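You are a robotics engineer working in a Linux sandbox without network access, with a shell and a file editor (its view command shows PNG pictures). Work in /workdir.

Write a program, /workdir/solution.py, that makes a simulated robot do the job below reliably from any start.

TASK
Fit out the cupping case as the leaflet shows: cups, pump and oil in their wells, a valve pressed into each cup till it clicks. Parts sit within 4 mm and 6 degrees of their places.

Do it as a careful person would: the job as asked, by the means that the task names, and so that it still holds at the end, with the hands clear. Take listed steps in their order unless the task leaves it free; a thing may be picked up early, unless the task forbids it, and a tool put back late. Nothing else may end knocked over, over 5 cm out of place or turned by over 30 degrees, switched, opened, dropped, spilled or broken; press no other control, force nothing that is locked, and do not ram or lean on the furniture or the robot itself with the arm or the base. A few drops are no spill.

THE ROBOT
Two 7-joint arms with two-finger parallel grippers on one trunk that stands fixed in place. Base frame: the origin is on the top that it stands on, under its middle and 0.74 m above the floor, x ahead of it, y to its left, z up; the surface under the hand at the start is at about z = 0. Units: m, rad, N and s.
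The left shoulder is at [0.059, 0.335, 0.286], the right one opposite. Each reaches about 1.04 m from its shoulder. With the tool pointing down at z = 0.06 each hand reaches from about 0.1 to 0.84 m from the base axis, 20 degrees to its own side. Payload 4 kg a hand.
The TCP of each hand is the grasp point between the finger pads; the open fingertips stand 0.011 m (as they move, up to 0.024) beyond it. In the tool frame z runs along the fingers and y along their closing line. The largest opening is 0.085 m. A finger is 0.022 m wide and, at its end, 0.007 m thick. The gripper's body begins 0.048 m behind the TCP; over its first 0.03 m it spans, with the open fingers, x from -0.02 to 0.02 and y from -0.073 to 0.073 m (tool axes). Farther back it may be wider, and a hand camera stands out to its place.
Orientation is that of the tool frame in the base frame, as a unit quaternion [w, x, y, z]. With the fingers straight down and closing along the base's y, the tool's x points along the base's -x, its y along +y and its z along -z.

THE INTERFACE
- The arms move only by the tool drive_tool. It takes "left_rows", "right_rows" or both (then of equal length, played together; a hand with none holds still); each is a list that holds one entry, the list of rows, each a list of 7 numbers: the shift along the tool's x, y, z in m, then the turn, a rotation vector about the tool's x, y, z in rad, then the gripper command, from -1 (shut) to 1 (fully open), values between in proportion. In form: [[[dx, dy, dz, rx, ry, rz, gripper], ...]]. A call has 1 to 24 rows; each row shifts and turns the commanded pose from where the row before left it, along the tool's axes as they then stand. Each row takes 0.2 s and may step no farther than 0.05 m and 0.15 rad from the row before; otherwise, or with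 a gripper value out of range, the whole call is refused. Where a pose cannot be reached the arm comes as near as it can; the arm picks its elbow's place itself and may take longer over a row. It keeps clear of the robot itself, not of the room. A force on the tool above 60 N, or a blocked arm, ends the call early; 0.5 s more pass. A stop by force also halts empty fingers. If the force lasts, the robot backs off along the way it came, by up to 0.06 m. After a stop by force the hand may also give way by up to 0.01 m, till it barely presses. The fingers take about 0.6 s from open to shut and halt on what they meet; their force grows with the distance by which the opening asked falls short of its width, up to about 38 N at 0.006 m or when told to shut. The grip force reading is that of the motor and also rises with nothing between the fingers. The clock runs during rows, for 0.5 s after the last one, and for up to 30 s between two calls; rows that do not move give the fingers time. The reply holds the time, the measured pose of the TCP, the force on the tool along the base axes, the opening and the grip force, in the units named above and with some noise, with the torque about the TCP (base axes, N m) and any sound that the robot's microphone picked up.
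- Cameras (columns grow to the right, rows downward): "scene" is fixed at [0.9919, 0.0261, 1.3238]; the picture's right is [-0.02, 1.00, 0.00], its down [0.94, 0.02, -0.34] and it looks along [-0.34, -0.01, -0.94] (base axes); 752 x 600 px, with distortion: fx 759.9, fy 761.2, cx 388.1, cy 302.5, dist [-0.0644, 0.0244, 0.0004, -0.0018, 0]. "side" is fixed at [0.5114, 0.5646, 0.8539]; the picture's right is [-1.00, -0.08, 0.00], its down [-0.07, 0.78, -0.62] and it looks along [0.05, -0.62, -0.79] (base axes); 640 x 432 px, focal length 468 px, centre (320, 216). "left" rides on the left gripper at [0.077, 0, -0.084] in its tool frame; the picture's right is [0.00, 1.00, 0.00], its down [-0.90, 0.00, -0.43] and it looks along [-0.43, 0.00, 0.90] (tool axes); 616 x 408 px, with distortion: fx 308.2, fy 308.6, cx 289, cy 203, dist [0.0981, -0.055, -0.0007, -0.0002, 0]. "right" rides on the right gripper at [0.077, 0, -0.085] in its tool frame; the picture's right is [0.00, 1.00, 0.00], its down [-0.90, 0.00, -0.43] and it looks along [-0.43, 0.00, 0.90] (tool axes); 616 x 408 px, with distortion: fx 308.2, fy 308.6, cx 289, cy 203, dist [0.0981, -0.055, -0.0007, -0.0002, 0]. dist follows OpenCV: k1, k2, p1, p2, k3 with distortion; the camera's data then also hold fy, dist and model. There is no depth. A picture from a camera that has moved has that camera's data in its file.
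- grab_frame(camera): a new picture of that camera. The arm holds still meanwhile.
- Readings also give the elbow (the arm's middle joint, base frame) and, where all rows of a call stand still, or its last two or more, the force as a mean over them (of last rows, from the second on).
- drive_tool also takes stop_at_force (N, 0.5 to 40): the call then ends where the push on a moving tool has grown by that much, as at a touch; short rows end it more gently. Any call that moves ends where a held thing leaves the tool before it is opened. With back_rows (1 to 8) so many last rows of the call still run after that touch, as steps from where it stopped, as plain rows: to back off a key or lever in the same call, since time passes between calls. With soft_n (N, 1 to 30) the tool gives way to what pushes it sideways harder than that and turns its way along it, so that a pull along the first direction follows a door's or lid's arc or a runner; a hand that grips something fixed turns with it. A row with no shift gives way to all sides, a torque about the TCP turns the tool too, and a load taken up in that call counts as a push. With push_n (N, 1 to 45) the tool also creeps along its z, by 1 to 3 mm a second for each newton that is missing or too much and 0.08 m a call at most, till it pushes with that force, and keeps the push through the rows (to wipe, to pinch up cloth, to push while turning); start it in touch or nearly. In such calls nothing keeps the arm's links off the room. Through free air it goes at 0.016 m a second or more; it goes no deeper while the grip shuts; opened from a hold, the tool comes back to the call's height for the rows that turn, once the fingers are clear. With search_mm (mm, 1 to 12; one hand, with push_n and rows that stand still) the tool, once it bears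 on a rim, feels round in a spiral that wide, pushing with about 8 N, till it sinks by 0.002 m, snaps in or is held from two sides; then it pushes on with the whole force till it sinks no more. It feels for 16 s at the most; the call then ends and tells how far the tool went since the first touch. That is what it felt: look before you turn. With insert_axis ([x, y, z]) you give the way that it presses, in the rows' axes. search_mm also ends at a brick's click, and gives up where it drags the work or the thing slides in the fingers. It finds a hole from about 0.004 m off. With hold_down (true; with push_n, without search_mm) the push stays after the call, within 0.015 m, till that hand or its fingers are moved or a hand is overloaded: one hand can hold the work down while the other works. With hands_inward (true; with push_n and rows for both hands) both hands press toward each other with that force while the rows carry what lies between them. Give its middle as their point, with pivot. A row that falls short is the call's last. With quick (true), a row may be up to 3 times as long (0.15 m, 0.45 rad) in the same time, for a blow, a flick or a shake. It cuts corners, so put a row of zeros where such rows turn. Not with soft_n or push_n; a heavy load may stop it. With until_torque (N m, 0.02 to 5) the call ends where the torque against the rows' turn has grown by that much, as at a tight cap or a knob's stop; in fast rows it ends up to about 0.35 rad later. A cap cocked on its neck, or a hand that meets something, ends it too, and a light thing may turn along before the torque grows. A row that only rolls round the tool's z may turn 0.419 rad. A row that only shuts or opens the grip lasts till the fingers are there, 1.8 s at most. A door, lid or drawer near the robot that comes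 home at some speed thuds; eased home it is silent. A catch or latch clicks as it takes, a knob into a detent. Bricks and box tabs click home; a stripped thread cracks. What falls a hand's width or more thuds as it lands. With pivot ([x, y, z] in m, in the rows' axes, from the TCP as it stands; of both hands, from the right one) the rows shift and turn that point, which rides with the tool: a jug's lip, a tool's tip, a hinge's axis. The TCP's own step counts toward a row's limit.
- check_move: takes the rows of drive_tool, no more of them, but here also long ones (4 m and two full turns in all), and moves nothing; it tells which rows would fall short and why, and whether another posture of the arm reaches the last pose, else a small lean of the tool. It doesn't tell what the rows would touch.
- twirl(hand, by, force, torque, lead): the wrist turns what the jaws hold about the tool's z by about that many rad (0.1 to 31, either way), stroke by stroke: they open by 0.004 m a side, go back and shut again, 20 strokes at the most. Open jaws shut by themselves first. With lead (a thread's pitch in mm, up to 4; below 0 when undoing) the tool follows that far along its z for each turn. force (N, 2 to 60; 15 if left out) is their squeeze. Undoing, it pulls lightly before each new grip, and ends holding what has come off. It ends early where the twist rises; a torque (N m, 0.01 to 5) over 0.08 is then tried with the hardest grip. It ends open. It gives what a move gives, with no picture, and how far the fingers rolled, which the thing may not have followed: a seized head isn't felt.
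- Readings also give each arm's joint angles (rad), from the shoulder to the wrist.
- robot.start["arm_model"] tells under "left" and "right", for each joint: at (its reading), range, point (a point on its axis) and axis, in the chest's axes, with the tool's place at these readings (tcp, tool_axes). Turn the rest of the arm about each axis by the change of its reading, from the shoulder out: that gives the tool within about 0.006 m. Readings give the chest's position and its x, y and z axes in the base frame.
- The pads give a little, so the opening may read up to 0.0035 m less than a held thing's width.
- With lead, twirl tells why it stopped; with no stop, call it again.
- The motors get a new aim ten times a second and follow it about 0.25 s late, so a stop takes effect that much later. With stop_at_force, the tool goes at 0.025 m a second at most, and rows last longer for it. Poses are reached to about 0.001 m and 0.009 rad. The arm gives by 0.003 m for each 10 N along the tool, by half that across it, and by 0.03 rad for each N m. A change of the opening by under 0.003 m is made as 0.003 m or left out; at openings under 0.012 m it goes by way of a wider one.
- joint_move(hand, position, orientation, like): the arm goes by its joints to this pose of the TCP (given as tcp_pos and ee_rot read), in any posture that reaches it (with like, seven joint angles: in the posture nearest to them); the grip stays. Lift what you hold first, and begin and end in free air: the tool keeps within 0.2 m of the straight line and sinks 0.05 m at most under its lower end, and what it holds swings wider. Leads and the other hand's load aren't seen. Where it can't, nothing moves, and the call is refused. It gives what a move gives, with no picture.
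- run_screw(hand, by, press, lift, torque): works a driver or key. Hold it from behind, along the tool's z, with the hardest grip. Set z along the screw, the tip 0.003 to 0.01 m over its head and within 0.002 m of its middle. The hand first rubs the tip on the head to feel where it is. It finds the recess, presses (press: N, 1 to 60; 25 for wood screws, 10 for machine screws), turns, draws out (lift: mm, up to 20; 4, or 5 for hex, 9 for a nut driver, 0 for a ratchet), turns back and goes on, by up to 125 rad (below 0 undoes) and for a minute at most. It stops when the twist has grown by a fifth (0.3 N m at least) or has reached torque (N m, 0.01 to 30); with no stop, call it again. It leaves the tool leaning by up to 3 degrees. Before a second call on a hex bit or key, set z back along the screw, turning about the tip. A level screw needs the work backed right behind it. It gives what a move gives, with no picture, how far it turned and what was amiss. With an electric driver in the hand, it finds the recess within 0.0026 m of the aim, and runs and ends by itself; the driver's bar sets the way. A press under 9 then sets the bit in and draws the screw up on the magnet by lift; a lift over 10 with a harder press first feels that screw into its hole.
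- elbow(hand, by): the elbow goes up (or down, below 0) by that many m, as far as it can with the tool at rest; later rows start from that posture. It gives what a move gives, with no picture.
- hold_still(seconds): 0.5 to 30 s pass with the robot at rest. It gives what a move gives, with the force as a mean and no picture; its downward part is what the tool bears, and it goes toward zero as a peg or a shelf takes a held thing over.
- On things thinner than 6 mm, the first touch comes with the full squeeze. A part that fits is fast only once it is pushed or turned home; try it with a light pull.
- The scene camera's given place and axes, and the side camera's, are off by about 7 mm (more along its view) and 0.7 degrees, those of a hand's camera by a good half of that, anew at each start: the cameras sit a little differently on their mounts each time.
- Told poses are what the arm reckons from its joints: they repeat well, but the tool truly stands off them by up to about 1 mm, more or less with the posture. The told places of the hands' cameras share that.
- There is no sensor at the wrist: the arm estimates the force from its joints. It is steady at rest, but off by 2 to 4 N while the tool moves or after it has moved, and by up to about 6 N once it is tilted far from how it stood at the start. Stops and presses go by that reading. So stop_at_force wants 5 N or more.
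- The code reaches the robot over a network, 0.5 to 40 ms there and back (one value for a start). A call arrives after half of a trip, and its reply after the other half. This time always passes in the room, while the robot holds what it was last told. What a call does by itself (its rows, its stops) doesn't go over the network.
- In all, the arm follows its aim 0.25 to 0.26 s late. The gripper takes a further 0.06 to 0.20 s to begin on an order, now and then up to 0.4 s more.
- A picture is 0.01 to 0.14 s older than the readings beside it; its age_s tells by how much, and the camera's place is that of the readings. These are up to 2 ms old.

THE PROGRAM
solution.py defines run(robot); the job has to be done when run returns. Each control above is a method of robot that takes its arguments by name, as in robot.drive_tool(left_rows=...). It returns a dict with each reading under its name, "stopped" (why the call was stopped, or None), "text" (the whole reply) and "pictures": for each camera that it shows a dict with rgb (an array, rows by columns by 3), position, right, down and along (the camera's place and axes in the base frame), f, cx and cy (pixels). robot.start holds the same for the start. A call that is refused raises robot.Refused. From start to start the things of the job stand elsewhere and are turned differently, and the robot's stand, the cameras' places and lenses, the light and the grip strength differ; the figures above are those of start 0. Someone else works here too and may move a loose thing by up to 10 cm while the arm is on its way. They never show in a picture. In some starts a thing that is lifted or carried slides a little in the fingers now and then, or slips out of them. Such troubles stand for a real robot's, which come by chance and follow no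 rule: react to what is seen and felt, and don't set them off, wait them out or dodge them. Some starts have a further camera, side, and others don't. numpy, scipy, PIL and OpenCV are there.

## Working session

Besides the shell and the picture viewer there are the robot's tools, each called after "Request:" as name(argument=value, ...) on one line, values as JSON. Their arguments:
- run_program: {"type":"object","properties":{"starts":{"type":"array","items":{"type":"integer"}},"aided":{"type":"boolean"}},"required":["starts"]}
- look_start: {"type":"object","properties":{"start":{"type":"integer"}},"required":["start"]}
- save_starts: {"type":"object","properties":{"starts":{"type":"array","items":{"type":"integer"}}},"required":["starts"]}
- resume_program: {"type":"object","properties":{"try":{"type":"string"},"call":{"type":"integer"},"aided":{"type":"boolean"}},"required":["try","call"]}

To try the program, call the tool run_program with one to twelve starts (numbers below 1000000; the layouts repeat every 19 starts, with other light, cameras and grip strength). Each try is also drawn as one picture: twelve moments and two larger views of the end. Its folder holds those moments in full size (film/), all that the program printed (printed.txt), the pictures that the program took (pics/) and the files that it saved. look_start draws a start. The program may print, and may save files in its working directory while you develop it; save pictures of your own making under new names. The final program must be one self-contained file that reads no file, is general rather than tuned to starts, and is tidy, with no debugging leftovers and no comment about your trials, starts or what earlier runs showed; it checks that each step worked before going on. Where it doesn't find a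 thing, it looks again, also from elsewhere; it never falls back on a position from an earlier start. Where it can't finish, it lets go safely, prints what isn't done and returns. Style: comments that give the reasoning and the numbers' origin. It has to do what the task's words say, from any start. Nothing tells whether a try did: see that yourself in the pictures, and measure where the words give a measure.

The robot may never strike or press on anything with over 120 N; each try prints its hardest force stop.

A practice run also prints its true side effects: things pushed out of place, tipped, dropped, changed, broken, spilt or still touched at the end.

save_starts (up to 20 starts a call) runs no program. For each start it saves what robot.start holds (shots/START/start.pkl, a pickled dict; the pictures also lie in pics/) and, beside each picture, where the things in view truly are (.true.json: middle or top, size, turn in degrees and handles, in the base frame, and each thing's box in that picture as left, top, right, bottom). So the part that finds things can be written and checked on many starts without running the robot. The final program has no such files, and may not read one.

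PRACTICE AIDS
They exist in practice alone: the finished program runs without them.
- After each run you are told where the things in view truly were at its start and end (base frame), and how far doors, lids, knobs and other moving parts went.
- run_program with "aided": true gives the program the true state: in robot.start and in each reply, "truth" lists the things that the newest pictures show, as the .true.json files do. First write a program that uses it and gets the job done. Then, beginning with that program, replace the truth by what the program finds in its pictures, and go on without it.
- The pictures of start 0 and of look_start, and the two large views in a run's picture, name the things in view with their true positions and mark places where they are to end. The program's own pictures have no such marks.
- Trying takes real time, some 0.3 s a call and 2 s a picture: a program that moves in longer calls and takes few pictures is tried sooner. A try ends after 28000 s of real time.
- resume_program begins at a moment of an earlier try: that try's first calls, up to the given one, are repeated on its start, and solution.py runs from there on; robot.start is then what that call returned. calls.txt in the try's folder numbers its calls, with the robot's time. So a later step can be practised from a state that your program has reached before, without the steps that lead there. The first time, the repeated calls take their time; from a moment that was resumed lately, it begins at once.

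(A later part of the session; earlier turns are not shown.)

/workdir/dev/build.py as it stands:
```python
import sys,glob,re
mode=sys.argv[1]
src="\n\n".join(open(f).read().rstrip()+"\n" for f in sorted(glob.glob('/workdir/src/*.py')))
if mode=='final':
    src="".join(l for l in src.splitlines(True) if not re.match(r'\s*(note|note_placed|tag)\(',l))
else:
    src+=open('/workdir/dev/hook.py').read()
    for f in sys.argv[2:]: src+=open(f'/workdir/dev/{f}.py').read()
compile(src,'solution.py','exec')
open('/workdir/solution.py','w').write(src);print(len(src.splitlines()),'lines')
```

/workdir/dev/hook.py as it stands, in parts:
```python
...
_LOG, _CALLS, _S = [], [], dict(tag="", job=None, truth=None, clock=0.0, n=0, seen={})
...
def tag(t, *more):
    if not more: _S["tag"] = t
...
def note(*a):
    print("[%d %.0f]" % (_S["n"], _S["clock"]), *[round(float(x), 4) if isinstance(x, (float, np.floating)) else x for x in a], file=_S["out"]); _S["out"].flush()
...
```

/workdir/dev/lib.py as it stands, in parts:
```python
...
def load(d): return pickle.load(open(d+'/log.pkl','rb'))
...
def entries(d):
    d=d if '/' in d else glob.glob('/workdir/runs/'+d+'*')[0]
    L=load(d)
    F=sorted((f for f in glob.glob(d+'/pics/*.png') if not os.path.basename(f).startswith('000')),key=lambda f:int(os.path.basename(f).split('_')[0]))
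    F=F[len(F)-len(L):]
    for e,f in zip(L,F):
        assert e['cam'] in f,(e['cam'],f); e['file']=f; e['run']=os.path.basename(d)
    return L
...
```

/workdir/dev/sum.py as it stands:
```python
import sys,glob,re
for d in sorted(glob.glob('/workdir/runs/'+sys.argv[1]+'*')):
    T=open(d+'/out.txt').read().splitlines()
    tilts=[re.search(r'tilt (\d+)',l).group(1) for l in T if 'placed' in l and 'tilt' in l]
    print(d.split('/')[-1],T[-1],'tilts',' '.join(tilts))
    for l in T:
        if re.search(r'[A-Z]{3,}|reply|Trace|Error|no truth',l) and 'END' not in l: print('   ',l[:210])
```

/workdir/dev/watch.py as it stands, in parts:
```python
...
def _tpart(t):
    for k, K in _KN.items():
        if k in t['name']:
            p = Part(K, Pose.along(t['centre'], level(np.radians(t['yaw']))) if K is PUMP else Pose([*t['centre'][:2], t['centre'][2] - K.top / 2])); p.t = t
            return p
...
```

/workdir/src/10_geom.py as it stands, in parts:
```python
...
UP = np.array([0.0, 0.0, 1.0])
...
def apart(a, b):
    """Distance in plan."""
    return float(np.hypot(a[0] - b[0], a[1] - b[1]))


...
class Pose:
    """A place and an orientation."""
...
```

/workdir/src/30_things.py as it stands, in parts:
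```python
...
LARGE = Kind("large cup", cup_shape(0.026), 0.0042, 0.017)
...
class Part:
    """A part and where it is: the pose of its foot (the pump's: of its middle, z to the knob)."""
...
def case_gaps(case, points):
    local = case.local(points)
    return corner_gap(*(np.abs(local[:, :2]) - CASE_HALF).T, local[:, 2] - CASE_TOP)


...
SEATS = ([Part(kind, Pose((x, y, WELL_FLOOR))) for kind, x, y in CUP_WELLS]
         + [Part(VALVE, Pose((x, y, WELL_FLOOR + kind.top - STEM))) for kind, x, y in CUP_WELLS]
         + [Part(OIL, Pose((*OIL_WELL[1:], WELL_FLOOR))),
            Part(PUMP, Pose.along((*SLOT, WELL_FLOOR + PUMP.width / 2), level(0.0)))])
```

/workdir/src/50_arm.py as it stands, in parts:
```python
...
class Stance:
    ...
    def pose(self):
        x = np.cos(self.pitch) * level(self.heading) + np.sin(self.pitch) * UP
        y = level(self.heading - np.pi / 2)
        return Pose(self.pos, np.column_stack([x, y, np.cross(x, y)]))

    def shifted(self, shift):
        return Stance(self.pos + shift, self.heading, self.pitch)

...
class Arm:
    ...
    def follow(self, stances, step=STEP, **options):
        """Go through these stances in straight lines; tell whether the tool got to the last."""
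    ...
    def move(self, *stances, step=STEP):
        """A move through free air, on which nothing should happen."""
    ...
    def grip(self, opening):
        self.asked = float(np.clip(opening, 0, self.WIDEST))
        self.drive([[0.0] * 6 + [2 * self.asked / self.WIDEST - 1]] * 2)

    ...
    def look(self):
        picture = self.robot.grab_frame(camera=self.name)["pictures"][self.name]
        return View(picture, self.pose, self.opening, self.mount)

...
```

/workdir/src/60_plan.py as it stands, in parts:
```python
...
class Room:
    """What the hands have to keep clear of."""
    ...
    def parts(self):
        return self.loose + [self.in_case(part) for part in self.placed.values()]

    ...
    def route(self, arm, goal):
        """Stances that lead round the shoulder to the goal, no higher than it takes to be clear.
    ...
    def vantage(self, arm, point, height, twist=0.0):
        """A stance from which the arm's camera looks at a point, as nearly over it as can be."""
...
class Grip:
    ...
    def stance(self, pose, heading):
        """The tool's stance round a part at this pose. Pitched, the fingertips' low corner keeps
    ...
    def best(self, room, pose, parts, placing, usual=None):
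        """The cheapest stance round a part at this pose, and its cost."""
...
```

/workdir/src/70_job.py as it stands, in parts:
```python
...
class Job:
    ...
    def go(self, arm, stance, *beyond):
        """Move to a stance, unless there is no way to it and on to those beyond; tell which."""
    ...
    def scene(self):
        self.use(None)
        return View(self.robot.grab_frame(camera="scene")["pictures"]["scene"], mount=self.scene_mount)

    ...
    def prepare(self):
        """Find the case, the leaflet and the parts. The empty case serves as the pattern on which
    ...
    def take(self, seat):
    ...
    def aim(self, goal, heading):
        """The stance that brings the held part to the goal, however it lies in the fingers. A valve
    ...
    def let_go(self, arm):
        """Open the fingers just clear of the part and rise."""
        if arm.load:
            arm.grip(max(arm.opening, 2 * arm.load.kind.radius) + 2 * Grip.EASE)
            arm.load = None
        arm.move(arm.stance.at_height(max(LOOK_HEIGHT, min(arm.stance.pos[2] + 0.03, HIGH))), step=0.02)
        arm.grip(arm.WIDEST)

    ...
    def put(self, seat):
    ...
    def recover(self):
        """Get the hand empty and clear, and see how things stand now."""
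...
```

```bash
cd /workdir; for s in 123 126 119 120 121 124 125 127 128 129 130; do python3 dev/sum.py 022_start$s | grep -v "SEEK\|to be seen" | cut -c1-200 | head -16; done; python3 dev/sum.py 022_start122 | cut -c1-200 | head -24
```

```text
022_start123 [376 425] END real 550 s, cpu 28 s tilts 0 0 0 0 0 0 0 0 0 0 0 0 0 1 0
    [38 63]    PHANTOM small cup [ 0.803 -0.739  0.004]
022_start126 [398 449] END real 558 s, cpu 29 s tilts 0 0 0 0 0 0 0 0 0 0 0 0 0 11 0 0
    [38 63]    PHANTOM oil [0.267 0.649 0.004]
    [52 81]    SLIDE large cup [0.389 0.253 2.9  ] tilt 0 1 [0.263, -0.031, 0.058] open 0.0504
    [282 321] RELAY
    [392 438] DOUBT [12]
022_start119 [380 429] END real 533 s, cpu 27 s tilts 0 0 0 0 0 0 0 0 0 0 0 0 0 8 0
    [179 215] CASE LOST
022_start120 [389 442] END real 555 s, cpu 32 s tilts 0 0 0 0 0 0 0 0 0 0 0 0 0 15 0
    [39 64]    PHANTOM medium cup [0.575 0.339 0.004]
    [54 84]    SLIDE large cup [-0.465  0.005 -3.098] tilt 1 1 [0.544, -0.094, 0.065] open 0.0503
    [166 200] TROUBLE no arm can take the valve to its place
    [169 204] TROUBLE no arm can take the valve to its place
    [382 434]    CHANGE hand pump [0.509, 0.057, 0.022] 166.0 tilt 15 nearest was [0.509, 0.059, 0.022]
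022_start121 [372 415] END real 498 s, cpu 27 s tilts 0 0 0 0 0 0 0 0 3 0 0 0 0 8 0
    [41 68]    CHANGE medium vacuum cup [0.609, -0.231, 0.033] 138.0 tilt 0 nearest was [0.593, -0.205, 0.033]
022_start124 [389 444] END real 540 s, cpu 28 s tilts 0 0 0 0 0 0 0 0 0 0 0 0 0 8 0
    [63 93]    CHANGE medium vacuum cup [0.536, -0.432, 0.033] 87.0 tilt 0 nearest was [0.486, -0.364, 0.033]
    [64 93]    UNKNOWN medium cup [0.536, -0.432, 0.033] 0
    [85 116]    UNKNOWN medium cup [0.536, -0.432, 0.033] 0
    [85 116]    UNKNOWN small cup [0.482, -0.444, 0.033] 0
    [109 143]    UNKNOWN small cup [0.482, -0.444, 0.033] 0
    [109 143]    UNKNOWN small cup [0.566, -0.368, 0.033] 0
    [133 172]    UNKNOWN small cup [0.482, -0.444, 0.033] 0
    [178 219]    UNKNOWN pump [0.421, 0.202, 0.017] 5
022_start125 [612 675] END real 742 s, cpu 48 s tilts 0 0 0 0 0 0 0 0 0 0 0 0 0 10 10 10 10
    [375 426] placed BAD [-0.568 -1.856  4.   ] tilt 10 38.0 case err [-1.007  0.165]
    [375 426] DOUBT [13]
    [378 430] placed BAD [-0.568 -1.856  4.   ] tilt 10 38.0 case err [-0.359 -0.235]
    [378 430] DOUBT [13]
    [381 433] placed BAD [-0.568 -1.856  4.   ] tilt 10 38.0 case err [-0.461  0.176]
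    [381 433] DOUBT [13]
    [384 437] placed BAD [-0.568 -1.856  4.   ] tilt 10 38.0 case err [-0.871  0.126]
    [384 437] DOUBT [13]
022_start127 [375 428] END real 516 s, cpu 27 s tilts 0 0 0 0 0 0 0 0 0 2 0 0 0 7 0
022_start128 [375 428] END real 530 s, cpu 27 s tilts 0 0 0 0 0 0 0 0 0 0 0 0 0 9 0
    [234 281]    CHANGE hand pump [0.418, 0.318, 0.017] -174.0 tilt 6 nearest was [0.421, 0.318, 0.017]
    [234 281]    CHANGE valve tray [0.473, 0.289, 0.007] 96.0 tilt 0 nearest was [0.476, 0.289, 0.007]
    [260 310]    CHANGE glide oil bottle [0.372, 0.209, 0.042] 38.0 tilt 0 nearest was [0.375, 0.209, 0.042]
    [260 310]    CHANGE cup valve [0.577, 0.249, 0.018] 96.0 tilt 0 nearest was [0.58, 0.249, 0.018]
    [260 310]    CHANGE cup valve [0.532, 0.245, 0.018] 96.0 tilt 0 nearest was [0.535, 0.245, 0.018]
022_start129 [375 434] END real 542 s, cpu 28 s tilts 0 0 0 0 0 0 0 0 0 0 0 0 0 9 0
022_start130 [382 428] END real 526 s, cpu 28 s tilts 0 0 0 0 0 0 0 0 0 0 3 0 0 5 0
    [150 181]    CHANGE small vacuum cup [0.683, -0.173, 0.033] 136.0 tilt 0 nearest was [0.703, -0.218, 0.033]
    [151 181] TROUBLE the small cup is no longer under the hand
    [152 182]    CHANGE small vacuum cup [0.678, -0.188, 0.033] 136.0 tilt 0 nearest was [0.683, -0.173, 0.033]
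022_start122 [8277 9597] END real 8818 s, cpu 1112 s tilts 0 0 0 0 0
    [40 70]    CHANGE small vacuum cup [0.571, -0.289, 0.033] 83.0 tilt 0 nearest was [0.566, -0.26, 0.033]
    [137 178]    SLIDE small cup [ 2.554 -0.277 -3.818] tilt 0 48 [0.519, 0.101, 0.053] open 0.0332
    [138 178] held err OFF [-5.325  1.642 -3.406] tilt 48 est 8
    [139 179]    SLIDE small cup [-0.295 -0.164  0.332] tilt 48 40 [0.514, 0.102, 0.056] open 0.0332
    [140 180] NOT IN
    [144 183] held err OFF [ 7.76  -0.111  8.71 ] tilt 40 est 8
    [145 184]    SLIDE small cup [ 0.054 -0.709 -0.489] tilt 40 49 [0.517, 0.102, 0.049] open 0.0332
    [146 185] NOT IN
    [150 187] held err OFF [-3.13   0.348 -5.01 ] tilt 52 est 1
    [152 190] NOT IN
    [156 192] held err OFF [-3.806  0.726 -2.703] tilt 51 est 1
    [158 195] NOT IN
    [162 197] held err OFF [-3.466  1.395 -3.696] tilt 53 est 0
    [164 200] NOT IN
    [168 202] held err OFF [2.979 0.827 7.135] tilt 53 est 0
    [170 204] NOT IN
    [171 205] TROUBLE the small cup does not go home
    [175 210] held err OFF [ 2.647 -1.003  6.666] tilt 56 est 0
    [186 221]    UNKNOWN small cup [0.467, -0.322, 0.02] 90
    [189 223]    UNKNOWN small cup [0.467, -0.322, 0.02] 90
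    [200 235]    SLIDE small cup [-0.55   0.627 -4.698] tilt 0 0 [0.516, 0.102, 0.066] open 0.0328
    [211 249] SEEK small cup
    [211 249]    PHANTOM large cup [ 0.463 -0.334  0.004]Traceback (most recent call last):
  File "/workdir/dev/sum.py", line 7, in <module>
    if re.search(r'[A-Z]{3,}|reply|Trace|Error|no truth',l) and 'END' not in l: print('   ',l[:210])
                                                                                ~~~~~^^^^^^^^^^^^^^^
BrokenPipeError: [Errno 32] Broken pipe
```

```bash
cd /workdir && awk -F'[][ ]' '$2>=126 && $2<=146' runs/022_start122/out.txt | cut -c1-220; python3 - <<'EOF'
import pickle,numpy as np
np.set_printoptions(suppress=True,precision=3)
C=pickle.load(open(f'runs/022_start122/calls.pkl','rb'))
for c in C:
    if 131<=c['n']<=141 and c['name']!='check_move':
        r=c['r']; s='left' if 'left_rows' in c['k'] else 'right'
        T=[t for t in r.get('truth',[]) if 'small' in t['name']]
        print(c['n'],s,len(c['k'].get(s+'_rows',[[]])[0]),r.get('clock'),r.get(s+'_tcp_pos'),r.get(s+'_opening'),r.get(s+'_grasp_force'),r.get(s+'_force'),r.get('heard'),[(t['centre'],t['tilt']) for t in T])
EOF
sed -n '/== 13/,/DOUBT/p' runs/022_start125/out.txt | cut -c1-200
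```

```text
[126 164] loose sspvvvvvvo
[127 164] grip right 0.0 0.0 twist -1.2
[130 166] part [ 0.005  0.144 -0.027 -0.   ] 217 0.9688 0.6009
[132 169] part [ 0.094 -0.102  0.195 -0.98 ] 287 0.9535 0.6393
[134 171] gripped 0.0332 17.7
[137 178]    SLIDE small cup [ 2.554 -0.277 -3.818] tilt 0 48 [0.519, 0.101, 0.053] open 0.0332
[138 178] held [-0.16  -0.706 -0.1    3.078 -0.049] (20, np.float64(0.13245033112582782)) [  6.048  -1.632  11.963 140.54   -0.461] (62, np.float64(0.3563218390804598))
[138 178] held err OFF [-5.325  1.642 -3.406] tilt 48 est 8
[138 178] case [-0.02  -0.143  0.007  0.45 ] 201 0.9481
[139 179]    SLIDE small cup [-0.295 -0.164  0.332] tilt 48 40 [0.514, 0.102, 0.056] open 0.0332
[140 180] lowered True [0.771 0.463 5.721] [-0.9  1.9  3.1]
[140 180] NOT IN
[144 183] held [ 0.085  0.323 -0.046  1.106  0.086] (31, np.float64(0.2052980132450331)) [  5.898  -0.877  10.038 204.536  -1.758] (51, np.float64(0.2897727272727273))
[144 183] held err OFF [ 7.76  -0.111  8.71 ] tilt 40 est 8
[144 183] case [-0.071 -0.235  0.087  1.503] 194 0.8291
[145 184]    SLIDE small cup [ 0.054 -0.709 -0.489] tilt 40 49 [0.517, 0.102, 0.049] open 0.0332
[146 185] lowered True [-1.118 -0.053 18.603] [-0.5 -1.   2. ]
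[146 185] NOT IN
131 right 11 169.1 [0.4748, -0.3273, 0.0443] 0.0481 0.0 [-0.2, 0.6, 2.1] None [([0.476, -0.328, 0.033], 0), ([0.571, -0.289, 0.033], 0)]
133 right 1 170.0 [0.4751, -0.3272, 0.0447] 0.0481 0.1 [-0.2, 0.7, 2.1] None [([0.476, -0.328, 0.033], 0), ([0.571, -0.289, 0.033], 0)]
134 right 2 171.3 [0.4752, -0.3272, 0.0448] 0.0332 17.7 [-0.1, 1.2, 2.4] None [([0.476, -0.328, 0.033], 0), ([0.571, -0.289, 0.033], 0)]
135 right 3 172.9 [0.4759, -0.3267, 0.0748] 0.0328 16.9 [0.0, 1.2, 2.0] None [([0.476, -0.328, 0.051], 0), ([0.571, -0.289, 0.033], 0)]
137 right 20 177.7 [0.5157, 0.1026, 0.073] 0.0332 17.9 [-0.5, 0.6, 0.6] None [([0.519, 0.101, 0.053], 48), ([0.571, -0.289, 0.033], 0)]
139 right 2 178.8 [0.5134, 0.1021, 0.0766] 0.0332 18.3 [-0.6, 1.7, 1.1] None [([0.514, 0.102, 0.056], 40), ([0.571, -0.289, 0.033], 0)]
140 right 6 180.5 [0.5133, 0.1026, 0.0682] 0.0332 18.3 [-0.9, 1.9, 3.1] None [([0.514, 0.102, 0.048], 40), ([0.571, -0.289, 0.033], 0)]
141 right 2 181.5 [0.5124, 0.1016, 0.0848] 0.0332 17.4 [0.1, 2.2, 2.3] None [([0.513, 0.101, 0.065], 40), ([0.571, -0.289, 0.033], 0)]
[350 394] == 13 pump
[356 406] loose p
[357 406] grip left -0.13 0.012 twist -1.2305
[360 409] part [ 0.179  0.828 -1.288  1.285] 407 0.6661 0.5028
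[362 411] part [ 0.006 -0.102  0.232  1.609] 359 0.5583 0.4514
[364 413] gripped 0.026 18.9
[369 420] held [-0.53  -1.012 -0.103  2.903  2.234] (188, np.float64(0.6266666666666667)) [ 0.817 -1.198 -2.272 19.868 -0.579] (234, np.float64(0.7722772277227723))
[369 420] held err  [1.8   0.997 1.113] tilt 6 est 1
[369 420] case [-4.353 -2.971  0.056 -3.182] 46 0.6667
[371 422] lowered False [ 0.147 -0.411  5.21 ] [0.7 1.3 2.5]
[375 426] case [ 2.033  2.32  -0.032  2.486] 114 0.9744
[375 426] placed BAD [-0.568 -1.856  4.   ] tilt 10 38.0 case err [-1.007  0.165]
[375 426] part [-2.959 -4.063  0.034  5.98 ] 183 0.7722 0.6134
[375 426] inspect pump [-2.959 -4.063  0.034]
[375 426] DOUBT [13]
[384 437] == 13 pump
[388 444] SEEK pump
[388 444] loose 
[389 444] SEEK pump
[389 444] loose 
[392 447] SEEK pump
[392 447] loose 
[395 450] SEEK pump
[395 450] loose 
[398 454] SEEK pump
[398 454] loose 
[401 457] SEEK pump
[401 457] loose 
[404 460] SEEK pump
[404 460] loose 
[407 464] SEEK pump
[407 464] loose 
[412 469] SEEK pump
[412 469] loose 
[415 472] SEEK pump
[415 472] loose 
[418 475] SEEK pump
[418 475] loose 
[421 479] SEEK pump
[421 479] loose 
[424 482] SEEK pump
[424 482] loose 
[427 486] SEEK pump
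[427 486] loose 
[427 486] TROUBLE no pump is to be seen
[430 488] loose 
[430 488] == 13 pump
[433 491] SEEK pump
[433 491] loose 
[434 491] SEEK pump
[434 491] loose 
[437 494] SEEK pump
[437 494] loose 
[440 497] SEEK pump
[440 497] loose 
[443 500] SEEK pump
[443 500] loose 
[446 504] SEEK pump
[446 504] loose 
[449 507] SEEK pump
[449 507] loose 
[452 511] SEEK pump
[452 511] loose 
[457 516] SEEK pump
[457 516] loose 
[460 519] SEEK pump
[460 519] loose 
[463 522] SEEK pump
[463 522] loose 
[466 526] SEEK pump
[466 526] loose 
[469 529] SEEK pump
[469 529] loose 
[472 532] SEEK pump
[472 532] loose 
[472 532] TROUBLE no pump is to be seen
[475 534] loose 
[475 534] == 13 pump
[478 538] SEEK pump
[478 538] loose 
[479 538] SEEK pump
[479 538] loose 
[482 540] SEEK pump
[482 540] loose 
[485 544] SEEK pump
[485 544] loose 
[488 547] SEEK pump
[488 547] loose 
[491 550] SEEK pump
[491 550] loose 
[494 554] SEEK pump
[494 554] loose 
[497 557] SEEK pump
[497 557] loose 
[502 562] SEEK pump
[502 562] loose 
[505 566] SEEK pump
[505 566] loose 
[508 569] SEEK pump
[508 569] loose 
[511 572] SEEK pump
[511 572] loose 
[514 576] SEEK pump
[514 576] loose 
[517 579] SEEK pump
[517 579] loose 
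[517 579] TROUBLE no pump is to be seen
[520 581] loose 
[520 581] == 13 pump
[523 584] SEEK pump
[523 584] loose 
[524 584] SEEK pump
[524 584] loose 
[527 587] SEEK pump
[527 587] loose 
[530 590] SEEK pump
[530 590] loose 
[533 593] SEEK pump
[533 593] loose 
[536 597] SEEK pump
[536 597] loose 
[539 600] SEEK pump
[539 600] loose 
[542 604] SEEK pump
[542 604] loose 
[547 609] SEEK pump
[547 609] loose 
[550 612] SEEK pump
[550 612] loose 
[553 615] SEEK pump
[553 615] loose 
[556 618] SEEK pump
[556 618] loose 
[559 622] SEEK pump
[559 622] loose 
[562 625] SEEK pump
[562 625] loose 
[562 625] TROUBLE no pump is to be seen
[565 627] loose 
[565 627] == 13 pump
[568 630] SEEK pump
[568 630] loose 
[569 630] SEEK pump
[569 630] loose 
[572 633] SEEK pump
[572 633] loose 
[575 636] SEEK pump
[575 636] loose 
[578 639] SEEK pump
[578 639] loose 
[581 642] SEEK pump
[581 642] loose 
[584 646] SEEK pump
[584 646] loose 
[587 649] SEEK pump
[587 649] loose 
[592 654] SEEK pump
[592 654] loose 
[595 657] SEEK pump
[595 657] loose 
[598 660] SEEK pump
[598 660] loose 
[601 664] SEEK pump
[601 664] loose 
[604 667] SEEK pump
[604 667] loose 
[607 670] SEEK pump
[607 670] loose 
[607 670] TROUBLE no pump is to be seen
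[610 672] loose 
[612 675] END real 742 s, cpu 48 s
```

```bash
cd /workdir && cat > dev/slides.py <<'EOF'
import pickle,numpy as np,glob,sys
np.set_printoptions(suppress=True,precision=1)
n=0
for d in sorted(glob.glob('/workdir/runs/0*')):
    if int(d.split('/')[-1][:3])<int(sys.argv[1]): continue
    try: C=pickle.load(open(d+'/calls.pkl','rb'))
    except Exception: continue
    held=None; prev={}
    for c in C[:700]:
        r=c['r']
        if c['name']!='drive_tool' or not r.get('truth'): continue
        s='left' if 'left_rows' in c['k'] else 'right'
        tcp=np.array(r[s+'_tcp_pos']); F=r[s+'_grasp_force']
        T=[t for t in r['truth'] if any(k in t['name'] for k in('vacuum','cup valve','oil','hand pump')) and (held is None or t['name']==held[0])]
        if F>7 and T:
            t=min(T,key=lambda t:np.linalg.norm(t['centre']-tcp)); dz=(t['centre'][2]-tcp[2])*1e3
            if held is None: held=[t['name'],dz,t['tilt'],c['n'],r['clock']]; n+=1
            elif (abs(dz-held[1])>2.5 ) and np.linalg.norm(t['centre']-tcp)<0.06:
                print(d.split('/')[-1],c['n'],held[0],'gripped at',held[3],'%.1f s before'%(r['clock']-held[4]),'dz %.1f'%(dz-held[1]),'tilt',held[2],t['tilt'],'z',tcp[2],'Fz',r[s+'_force'][2]); held[1]=dz
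        elif F<=7:
            if held and 'left the tool' in str(r): print(d.split('/')[-1],c['n'],held[0],'LEFT THE TOOL %.1f s after'%(r['clock']-held[4]))
            held=None
print(n,'grips')
EOF
python3 dev/slides.py 14 | head -50
```

```text
019_start103 343 glide oil bottle LEFT THE TOOL 1.7 s after
020_start116 370 hand pump LEFT THE TOOL 2.8 s after
022_start120 54 large vacuum cup gripped at 51 4.3 s before dz 3.7 tilt 0 1 z 0.0704 Fz -0.7
022_start122 135 small vacuum cup gripped at 134 1.6 s before dz -12.0 tilt 0 0 z 0.0748 Fz 2.0
022_start122 137 small vacuum cup gripped at 134 6.4 s before dz 3.8 tilt 0 48 z 0.073 Fz 0.6
022_start122 200 small vacuum cup gripped at 197 5.1 s before dz 4.6 tilt 0 0 z 0.0739 Fz 1.0
022_start126 52 large vacuum cup gripped at 49 4.2 s before dz -3.3 tilt 0 1 z 0.0694 Fz 0.5
467 grips
```

```bash
cd /workdir && awk -F'[][ ]' '$2>=51 && $2<=58' runs/022_start120/out.txt | cut -c1-200;  awk -F'[][ ]' '$2>=49 && $2<=56' runs/022_start126/out.txt | cut -c1-200; awk -F'[][ ]' '$2>=197 && $2<=204' runs/022_start122/out.txt | cut -c1-200; python3 - <<'EOF'
import pickle,numpy as np
np.set_printoptions(suppress=True,precision=3)
for run,a,b,key in (('022_start120',51,57,'large'),('022_start126',49,55,'large'),('022_start122',197,203,'small')):
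  C=pickle.load(open(f'runs/{run}/calls.pkl','rb'))
  for c in C:
    if a<=c['n']<=b and c['name']!='check_move':
        r=c['r']; s='left' if 'left_rows' in c['k'] else 'right'
        T=[t for t in r.get('truth',[]) if key in t['name'] and np.linalg.norm(np.array(t['centre'])-r[s+'_tcp_pos'])<0.06]
        print(c['n'],s,len(c['k'].get(s+'_rows',[[]])[0]),r.get('clock'),r.get(s+'_tcp_pos'),r.get(s+'_opening'),r.get(s+'_grasp_force'),[((np.array(t['centre'])-r[s+'_tcp_pos'])*1e3,t['tilt']) for t in T])
EOF
```

```text
[51 80] gripped 0.0507 17.9
[54 84]    SLIDE large cup [-0.465  0.005 -3.098] tilt 1 1 [0.544, -0.094, 0.065] open 0.0503
[55 84] held [-1.594 -0.191 -0.329  3.142  0.037] (90, np.float64(0.47619047619047616)) [  0.093  -0.167  -3.948 -20.476   0.251] (139, np.float64(0.7595628415300546))
[55 84] held err  [1.573 0.143 0.624] tilt 1 est 1
[55 84] case [-0.693  0.321  0.055 -0.615] 107 0.9817
[57 87] lowered False [-0.392  0.21   0.063] [-0.9 -0.7  2.1]
[49 77] gripped 0.0504 17.4
[52 81]    SLIDE large cup [0.389 0.253 2.9  ] tilt 0 1 [0.263, -0.031, 0.058] open 0.0504
[53 81] held [ 0.74   1.28  -0.104  7.392 -0.692] (81, np.float64(0.4308510638297872)) [ -0.075   1.342   3.359 -10.541   0.267] (144, np.float64(0.7461139896373057))
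[53 81] held err  [ 0.343 -1.048 -0.092] tilt 1 est 1
[53 81] case [-0.25  -0.309  0.052  0.767] 196 0.9469
[55 84] lowered True [-0.095 -0.227  0.554] [-0.7  0.9  1.4]
[197 230] gripped 0.0328 17.4
[200 235]    SLIDE small cup [-0.55   0.627 -4.698] tilt 0 0 [0.516, 0.102, 0.066] open 0.0328
[201 235] held [-0.235 -0.565  0.108 -6.942  0.097] (34, np.float64(0.22818791946308725)) [-0.165 -0.539 -3.905 -5.53   0.024] (109, np.float64(0.7569444444444444))
[201 235] held err  [ 1.777  0.858 -0.403] tilt 0 est 1
[201 235] case [-0.066 -0.232  0.021 -0.232] 209 0.9372
[203 238] lowered False [ 0.395  0.167 -0.526] [-0.2  0.9  3. ]
51 right 2 80.0 [0.5594, -0.3178, 0.0421] 0.0507 17.9 [(array([ 0.6, -1.2, -9.1]), 0)]
52 right 3 81.2 [0.5592, -0.3178, 0.0725] 0.0507 18.1 [(array([ 0.8, -1.2, -8.5]), 1)]
54 right 13 84.3 [0.5433, -0.0933, 0.0704] 0.0503 17.7 [(array([ 0.7, -0.7, -5.4]), 1)]
56 right 1 85.3 [0.5424, -0.0928, 0.0572] 0.0503 17.6 [(array([ 0.6, -1.2, -5.2]), 0)]
57 right 5 86.8 [0.5417, -0.0929, 0.0429] 0.0503 17.8 [(array([ 1.3, -1.1, -4.9]), 0)]
49 right 2 76.6 [0.4887, -0.174, 0.0411] 0.0504 17.4 [(array([-0.7,  0. , -8.1]), 0)]
50 right 3 77.7 [0.4885, -0.1742, 0.0715] 0.0504 17.5 [(array([-0.5,  0.2, -8.5]), 0)]
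52 right 13 80.8 [0.2632, -0.0309, 0.0694] 0.0504 19.8 [(array([ -0.2,  -0.1, -11.4]), 1)]
54 right 1 81.8 [0.2623, -0.0302, 0.0636] 0.0504 19.4 [(array([ -0.3,   0.2, -11.6]), 1)]
55 right 6 83.9 [0.263, -0.0298, 0.0501] 0.0504 19.3 [(array([  0. ,  -0.2, -12.1]), 1)]
197 right 2 230.3 [0.5715, -0.2873, 0.0455] 0.0328 17.4 [(array([  0.5,  -0.7, -12.5]), 0)]
198 right 2 231.2 [0.571, -0.2874, 0.0746] 0.0328 17.9 [(array([  1. ,  -1.6, -12.6]), 0)]
200 right 18 235.4 [0.515, 0.103, 0.0739] 0.0328 16.9 [(array([ 1. , -1. , -7.9]), 0)]
202 right 1 236.4 [0.5146, 0.1019, 0.0605] 0.0328 17.0 [(array([ 1.4,  0.1, -8.5]), 0)]
203 right 6 238.1 [0.5151, 0.1022, 0.0462] 0.0328 17.3 [(array([ 0.9, -0.2, -8.2]), 0)]
```

```bash
cd /workdir
cat dev/t_held.py; cat dev/mont.py; python3 - <<'EOF'
import sys; sys.path.insert(0,'dev')
from lib import *
E=entries('022_start122'); ims=[]
for e in E:
    if e['n'] in (132,138,150,201,189,186): ims.append(cv2.imread(e['file'])); print(e['n'],e['tag'])
cv2.imwrite('/tmp/a.png',np.vstack([np.hstack(ims[:2]),np.hstack([ims[2],ims[3]])]))
EOF
```

```text
import sys; sys.path.insert(0,'/workdir/dev')
from lib import *
import lib
N=[]; lib.note=lambda *a:N.append(a)
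def run(label):
    out={}
    for d in sorted(glob.glob('runs/01[679]*')):
        L=entries(d)
        for i,e in enumerate(L):
            if e['tag']=='over' and e['load'] and L[i-1]['tag']=='around':
                v=ev(e); p=mk(e['load']); h=lib.fit_held(v,p); n=N[-1]; t=near_truth(e,p.kind,(v.tool@h).pos)
                if t: out.setdefault(p.kind.name,[]).append((*((v.tool.local(t.pose.pos)-h.pos)*1e3),n[2][1],n[4][0]/n[2][0]))
    for k,a in out.items():
        a=np.array(a); print(label,k,len(a),'mean',a[:,:3].mean(0).round(1),'sd',a[:,:3].std(0).round(2),'max',np.abs(a[:,:3]).max(0).round(1),'share min %.2f'%a[:,3].min(),'ratio',np.sort(a[:,4])[-3:].round(2))
if __name__=='__main__':
    run('now')
    for f in sys.argv[1:]:
        lib.over_case=lambda P:P[:,2:]<0.02
        exec(open(f).read(),lib.__dict__); run(f[-10:])
import cv2,sys,numpy as np
def mont(ims,cols,out,scale=1.):
    ims=[cv2.imread(i) if isinstance(i,str) else i for i in ims]
    if scale!=1: ims=[cv2.resize(i,None,fx=scale,fy=scale,interpolation=cv2.INTER_CUBIC if scale>1 else cv2.INTER_AREA) for i in ims]
    H=max(i.shape[0] for i in ims);W=max(i.shape[1] for i in ims)
    rows=(len(ims)+cols-1)//cols
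    o=np.zeros((rows*H,cols*W,3),np.uint8)
    for k,i in enumerate(ims):
        if i.ndim==2: i=cv2.cvtColor(i,cv2.COLOR_GRAY2BGR)
        o[k//cols*H:k//cols*H+i.shape[0],k%cols*W:k%cols*W+i.shape[1]]=i
    cv2.imwrite(out,o)
if __name__=='__main__':
    mont(sys.argv[4:],int(sys.argv[2]),sys.argv[1],float(sys.argv[3]))
132 around
138 over
150 over
186 look
189 look
201 over
```

View /tmp/a.png

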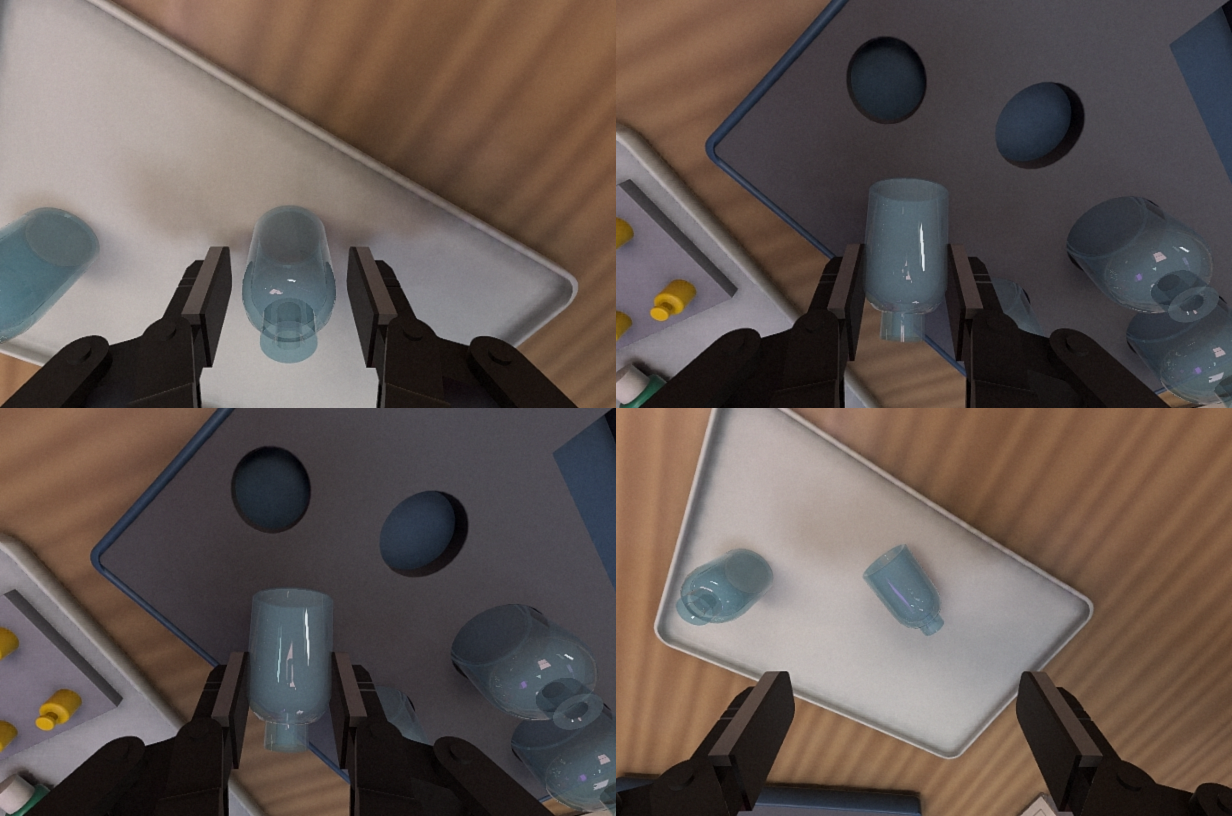

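```bash
cd /workdir && cat > dev/drops.py <<'EOF'

# ---- data gathering: let parts fall on the way, and photograph them ----
def _jrun(self):
    self.prepare(); room = self.room; rng = np.random.default_rng(int(abs(room.case.pos[0]) * 1e6)); gone = []
    upd = Room.update
    def update(r, view):
        upd(r, view); r.loose = [p for p in r.loose if all(apart(p.pose.pos, g) > 0.03 for g in gone)]
    Room.update = update
    clear = Room.clearance
    def clearance(r, points, parts, with_case=True):
        return clear(r, points, parts + [Part(LARGE, Pose((*g[:2], g[2] - 0.035))) for g in gone], with_case)
    Room.clearance = clearance
    for k, seat in enumerate(SEATS):
        try:
            note("==", k, seat.kind.name)
            self.take(seat)
            if k in (0, 2, 4): self.put(seat); continue
            arm = self.grip.arm; goal = room.case @ seat.pose
            st = self.grip.best(room, goal, room.parts(), True, arm.stance.heading)[1]
            way = room.route(arm, self.aim(goal, st.heading).shifted(0.023 * UP))
            n = max(1, int(len(way) * rng.uniform(0.25, 0.85)))
            arm.move(*way[:n]); before = [t['centre'] for t in _S['truth']]
            mine = min((t for t in _S['truth'] if _tpart(t) and _tpart(t).kind is seat.kind), key=lambda t: np.linalg.norm(t['centre'] - arm.pose.pos))
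            arm.asked += 0.012; arm.load = None
            arm.follow(way[n:n + 3] or [arm.stance]); self.let_go(arm); self.robot.hold_still(seconds=2.0)
            tag("drop"); self.robot.grab_frame(camera="scene")
            new = [t for t in _S['truth'] if t['name'] == mine['name'] and not any(np.linalg.norm(np.array(t['centre']) - b) < 0.004 for b in before) and np.linalg.norm(t['centre'] - mine['centre'] * np.array([1, 1, 0])) < 0.2]
            note("DROP", seat.kind.name, "from", mine['centre'], [(t['centre'], t['tilt'], t['yaw'], "case" if case_gaps(room.case, np.array([t['centre']]) * (1, 1, 0))[0] < 0 else "") for t in new])
            at = np.array(min(new, key=lambda t: np.linalg.norm(t['centre'] - np.array(mine['centre'])))['centre'] if new else mine['centre']); gone.append(at)
            for h, tw in ((0.125, rng.uniform(-1.5, 1.5)), (0.2, rng.uniform(-1.5, 1.5))):
                stv = room.vantage(arm, at, h, tw)
                if stv and self.go(arm, stv): tag("drop"); arm.look()
        except Exception as trouble:
            note("TROUBLE", repr(trouble))
            try: self.recover()
            except Trouble: pass
    tag("drop"); self.scene()
Job.run = _jrun
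EOF
python3 dev/build.py dev watch drops
```

```text
1691 lines
```

Request:
run_program(starts=[2,5,10,13], aided=true)

```text
start 2: the program ran to its end; ended at 2764 s after 2151 calls; force stops 0; side effects: cs valve on the floor; cs pump on the floor; picture: runs/023_start2/film.png
truly, at the start (base frame, m): cupping case middle [0.473, -0.087, 0.011], turned 87.0 degrees; large vacuum cup middle [0.405, -0.37, 0.033], turned 61.0 degrees; large vacuum cup middle [0.574, -0.462, 0.033], turned 83.0 degrees; medium vacuum cup middle [0.415, -0.443, 0.033], turned 83.0 degrees; medium vacuum cup middle [0.504, -0.373, 0.033], turned 83.0 degrees; small vacuum cup middle [0.495, -0.452, 0.033], turned 83.0 degrees; small vacuum cup middle [0.584, -0.383, 0.033], turned 83.0 degrees; hand pump middle [0.414, 0.218, 0.017], turned -170.0 degrees; glide oil bottle middle [0.421, 0.166, 0.042], turned 81.0 degrees; cup valve middle [0.578, 0.161, 0.018], turned 100.0 degrees; cup valve middle [0.534, 0.154, 0.018], turned 100.0 degrees; cup valve middle [0.57, 0.21, 0.018], turned 100.0 degrees; cup valve middle [0.525, 0.203, 0.018], turned 100.0 degrees; cup valve middle [0.561, 0.26, 0.018], turned 100.0 degrees; cup valve middle [0.517, 0.252, 0.018], turned 100.0 degrees; valve tray middle [0.471, 0.194, 0.007], turned 100.0 degrees
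truly, at the end (base frame, m): cupping case middle [0.473, -0.087, 0.011], turned 87.0 degrees; large vacuum cup middle [0.479, -0.21, 0.05], turned 80.0 degrees; large vacuum cup middle [0.403, -0.177, 0.038], turned 99.0 degrees; medium vacuum cup middle [0.505, -0.35, 0.033], turned 93.0 degrees; medium vacuum cup middle [0.407, -0.1, 0.038], turned 100.0 degrees; small vacuum cup middle [0.411, -0.027, 0.038], turned 128.0 degrees; small vacuum cup middle [0.52, -0.096, 0.037], turned -96.0 degrees; hand pump middle [1.0, 0.297, -0.727], turned 45.0 degrees; glide oil bottle middle [0.478, 0.07, 0.032], turned 40.0 degrees; cup valve middle [0.578, 0.161, 0.018], turned 100.0 degrees; cup valve middle [0.499, 0.097, 0.008], turned -91.0 degrees; cup valve middle [0.532, 0.39, -0.732], turned 44.0 degrees; cup valve middle [0.48, 0.067, 0.007], turned 106.0 degrees; cup valve middle [0.478, -0.114, 0.017], turned 80.0 degrees; cup valve middle [0.578, 0.132, 0.012], turned 102.0 degrees; cup tray middle [0.5, -0.413, 0.006], turned 83.0 degrees
Not in place: large cup, medium cup, small cup, valve, valve, valve, valve, valve, valve, oil, pump

start 5: the program ran to its end; ended at 530 s after 440 calls; force stops 0; side effects: none; picture: runs/023_start5/film.png
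truly, at the start (base frame, m): cupping case middle [0.409, -0.015, 0.011], turned -115.0 degrees; large vacuum cup middle [0.526, -0.222, 0.033], turned 136.0 degrees; large vacuum cup middle [0.695, -0.163, 0.033], turned 136.0 degrees; medium vacuum cup middle [0.583, -0.278, 0.033], turned 136.0 degrees; medium vacuum cup middle [0.582, -0.164, 0.033], turned 136.0 degrees; small vacuum cup middle [0.639, -0.22, 0.033], turned 136.0 degrees; small vacuum cup middle [0.637, -0.107, 0.033], turned 136.0 degrees; hand pump middle [0.149, 0.173, 0.017], turned -138.0 degrees; glide oil bottle middle [0.138, 0.082, 0.042], turned -136.0 degrees; cup valve middle [0.318, 0.211, 0.018], turned 132.0 degrees; cup valve middle [0.284, 0.182, 0.018], turned 132.0 degrees; cup valve middle [0.285, 0.249, 0.018], turned 132.0 degrees; cup valve middle [0.251, 0.219, 0.018], turned 132.0 degrees; cup valve middle [0.251, 0.286, 0.018], turned 132.0 degrees; cup valve middle [0.218, 0.256, 0.018], turned 132.0 degrees; cup tray middle [0.61, -0.192, 0.006], turned 136.0 degrees
truly, at the end (base frame, m): cupping case middle [0.409, -0.015, 0.011], turned -115.0 degrees; large vacuum cup middle [0.509, 0.043, 0.038], turned 140.0 degrees; large vacuum cup middle [0.636, -0.067, 0.029], turned -61.0 degrees; medium vacuum cup middle [0.518, -0.236, 0.025], turned -158.0 degrees; medium vacuum cup middle [0.475, -0.027, 0.038], turned 166.0 degrees; small vacuum cup middle [0.446, -0.095, 0.038], turned 168.0 degrees; small vacuum cup middle [0.456, -0.06, 0.038], turned 66.0 degrees; hand pump middle [0.309, 0.085, 0.013], turned -123.0 degrees; glide oil bottle middle [0.399, -0.067, 0.036], turned -104.0 degrees; cup valve middle [0.411, -0.006, 0.017], turned -20.0 degrees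; cup valve middle [0.475, 0.012, 0.029], turned 88.0 degrees; cup valve middle [0.35, 0.086, 0.029], turned -42.0 degrees; cup valve middle [0.317, 0.138, 0.008], turned 142.0 degrees; cup valve middle [0.446, -0.032, 0.033], turned 122.0 degrees; cup valve middle [0.195, 0.148, 0.012], turned -29.0 degrees
Not in place: large cup, medium cup, small cup, valve, valve, valve, valve, valve, valve, oil, pump

start 10: the program ran to its end; ended at 424 s after 375 calls; force stops 0; side effects: none; picture: runs/023_start10/film.png
truly, at the start (base frame, m): cupping case middle [0.486, -0.12, 0.011], turned 168.0 degrees; large vacuum cup middle [0.406, -0.36, 0.033], turned 87.0 degrees; large vacuum cup middle [0.562, -0.447, 0.033], turned 87.0 degrees; medium vacuum cup middle [0.402, -0.44, 0.033], turned 87.0 degrees; medium vacuum cup middle [0.486, -0.364, 0.033], turned 87.0 degrees; small vacuum cup middle [0.482, -0.444, 0.033], turned 87.0 degrees; small vacuum cup middle [0.566, -0.368, 0.033], turned 87.0 degrees; hand pump middle [0.421, 0.202, 0.017], turned 171.0 degrees; glide oil bottle middle [0.399, 0.161, 0.042], turned 96.0 degrees; cup valve middle [0.558, 0.095, 0.018], turned 81.0 degrees; cup valve middle [0.513, 0.102, 0.018], turned 81.0 degrees; cup valve middle [0.566, 0.144, 0.018], turned 81.0 degrees; cup valve middle [0.521, 0.152, 0.018], turned 81.0 degrees; cup valve middle [0.574, 0.193, 0.018], turned 81.0 degrees; cup valve middle [0.53, 0.201, 0.018], turned 81.0 degrees; valve tray middle [0.467, 0.161, 0.007], turned 81.0 degrees
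truly, at the end (base frame, m): cupping case middle [0.486, -0.12, 0.011], turned 168.0 degrees; large vacuum cup middle [0.452, -0.329, 0.029], turned -136.0 degrees; large vacuum cup middle [0.565, -0.202, 0.038], turned 90.0 degrees; medium vacuum cup middle [0.487, -0.186, 0.038], turned 102.0 degrees; medium vacuum cup middle [0.522, -0.225, 0.051], turned 69.0 degrees; small vacuum cup middle [0.494, -0.382, 0.021], turned -162.0 degrees; small vacuum cup middle [0.418, -0.173, 0.038], turned 115.0 degrees; hand pump middle [0.479, 0.16, 0.023], turned 168.0 degrees; glide oil bottle middle [0.402, 0.053, 0.015], turned 60.0 degrees; cup valve middle [0.596, -0.124, 0.017], turned 28.0 degrees; cup valve middle [0.542, -0.053, 0.017], turned -144.0 degrees; cup valve middle [0.544, 0.023, 0.008], turned 29.0 degrees; cup valve middle [0.524, -0.054, 0.017], turned 39.0 degrees; cup valve middle [0.467, 0.095, 0.012], turned -3.0 degrees; cup valve middle [0.454, 0.059, 0.007], turned -38.0 degrees; cup tray middle [0.484, -0.404, 0.006], turned 87.0 degrees
Not in place: large cup, medium cup, small cup, valve, valve, valve, valve, valve, valve, oil, pump

start 13: the program ran to its end; ended at 416 s after 356 calls; force stops 0; side effects: none; picture: runs/023_start13/film.png
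truly, at the start (base frame, m): cupping case middle [0.484, -0.015, 0.011], turned 74.0 degrees; large vacuum cup middle [0.602, -0.259, 0.033], turned -90.0 degrees; large vacuum cup middle [0.788, -0.19, 0.033], turned 138.0 degrees; medium vacuum cup middle [0.681, -0.309, 0.033], turned 138.0 degrees; medium vacuum cup middle [0.675, -0.196, 0.033], turned 138.0 degrees; small vacuum cup middle [0.734, -0.25, 0.033], turned 138.0 degrees; small vacuum cup middle [0.728, -0.137, 0.033], turned 138.0 degrees; hand pump middle [0.207, 0.158, 0.017], turned -136.0 degrees; glide oil bottle middle [0.207, 0.073, 0.042], turned -2.0 degrees; cup valve middle [0.375, 0.203, 0.018], turned 134.0 degrees; cup valve middle [0.342, 0.172, 0.018], turned 134.0 degrees; cup valve middle [0.34, 0.239, 0.018], turned 134.0 degrees; cup valve middle [0.308, 0.208, 0.018], turned 134.0 degrees; cup valve middle [0.306, 0.275, 0.018], turned 134.0 degrees; cup valve middle [0.273, 0.244, 0.018], turned 134.0 degrees; leaflet middle [0.249, -0.217, 0.133], turned 135.0 degrees
truly, at the end (base frame, m): cupping case middle [0.484, -0.015, 0.011], turned 74.0 degrees; large vacuum cup middle [0.396, -0.087, 0.038], turned -62.0 degrees; large vacuum cup middle [0.772, -0.164, 0.033], turned 139.0 degrees; medium vacuum cup middle [0.418, -0.012, 0.038], turned 178.0 degrees; medium vacuum cup middle [0.492, -0.033, 0.033], turned -43.0 degrees; small vacuum cup middle [0.437, 0.057, 0.038], turned 165.0 degrees; small vacuum cup middle [0.734, -0.044, 0.016], turned -99.0 degrees; hand pump middle [0.465, 0.109, 0.034], turned 137.0 degrees; glide oil bottle middle [0.334, -0.016, 0.015], turned 125.0 degrees; cup valve middle [0.493, 0.106, 0.021], turned -39.0 degrees; cup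 valve middle [0.257, 0.17, 0.012], turned -65.0 degrees; cup valve middle [0.46, 0.155, 0.008], turned 93.0 degrees; cup valve middle [0.449, 0.091, 0.029], turned -109.0 degrees; cup valve middle [0.339, 0.239, 0.019], turned -8.0 degrees; cup valve middle [0.369, 0.026, 0.008], turned -41.0 degrees
Not in place: large cup, medium cup, small cup, valve, valve, valve, valve, valve, valve, oil, pump
```

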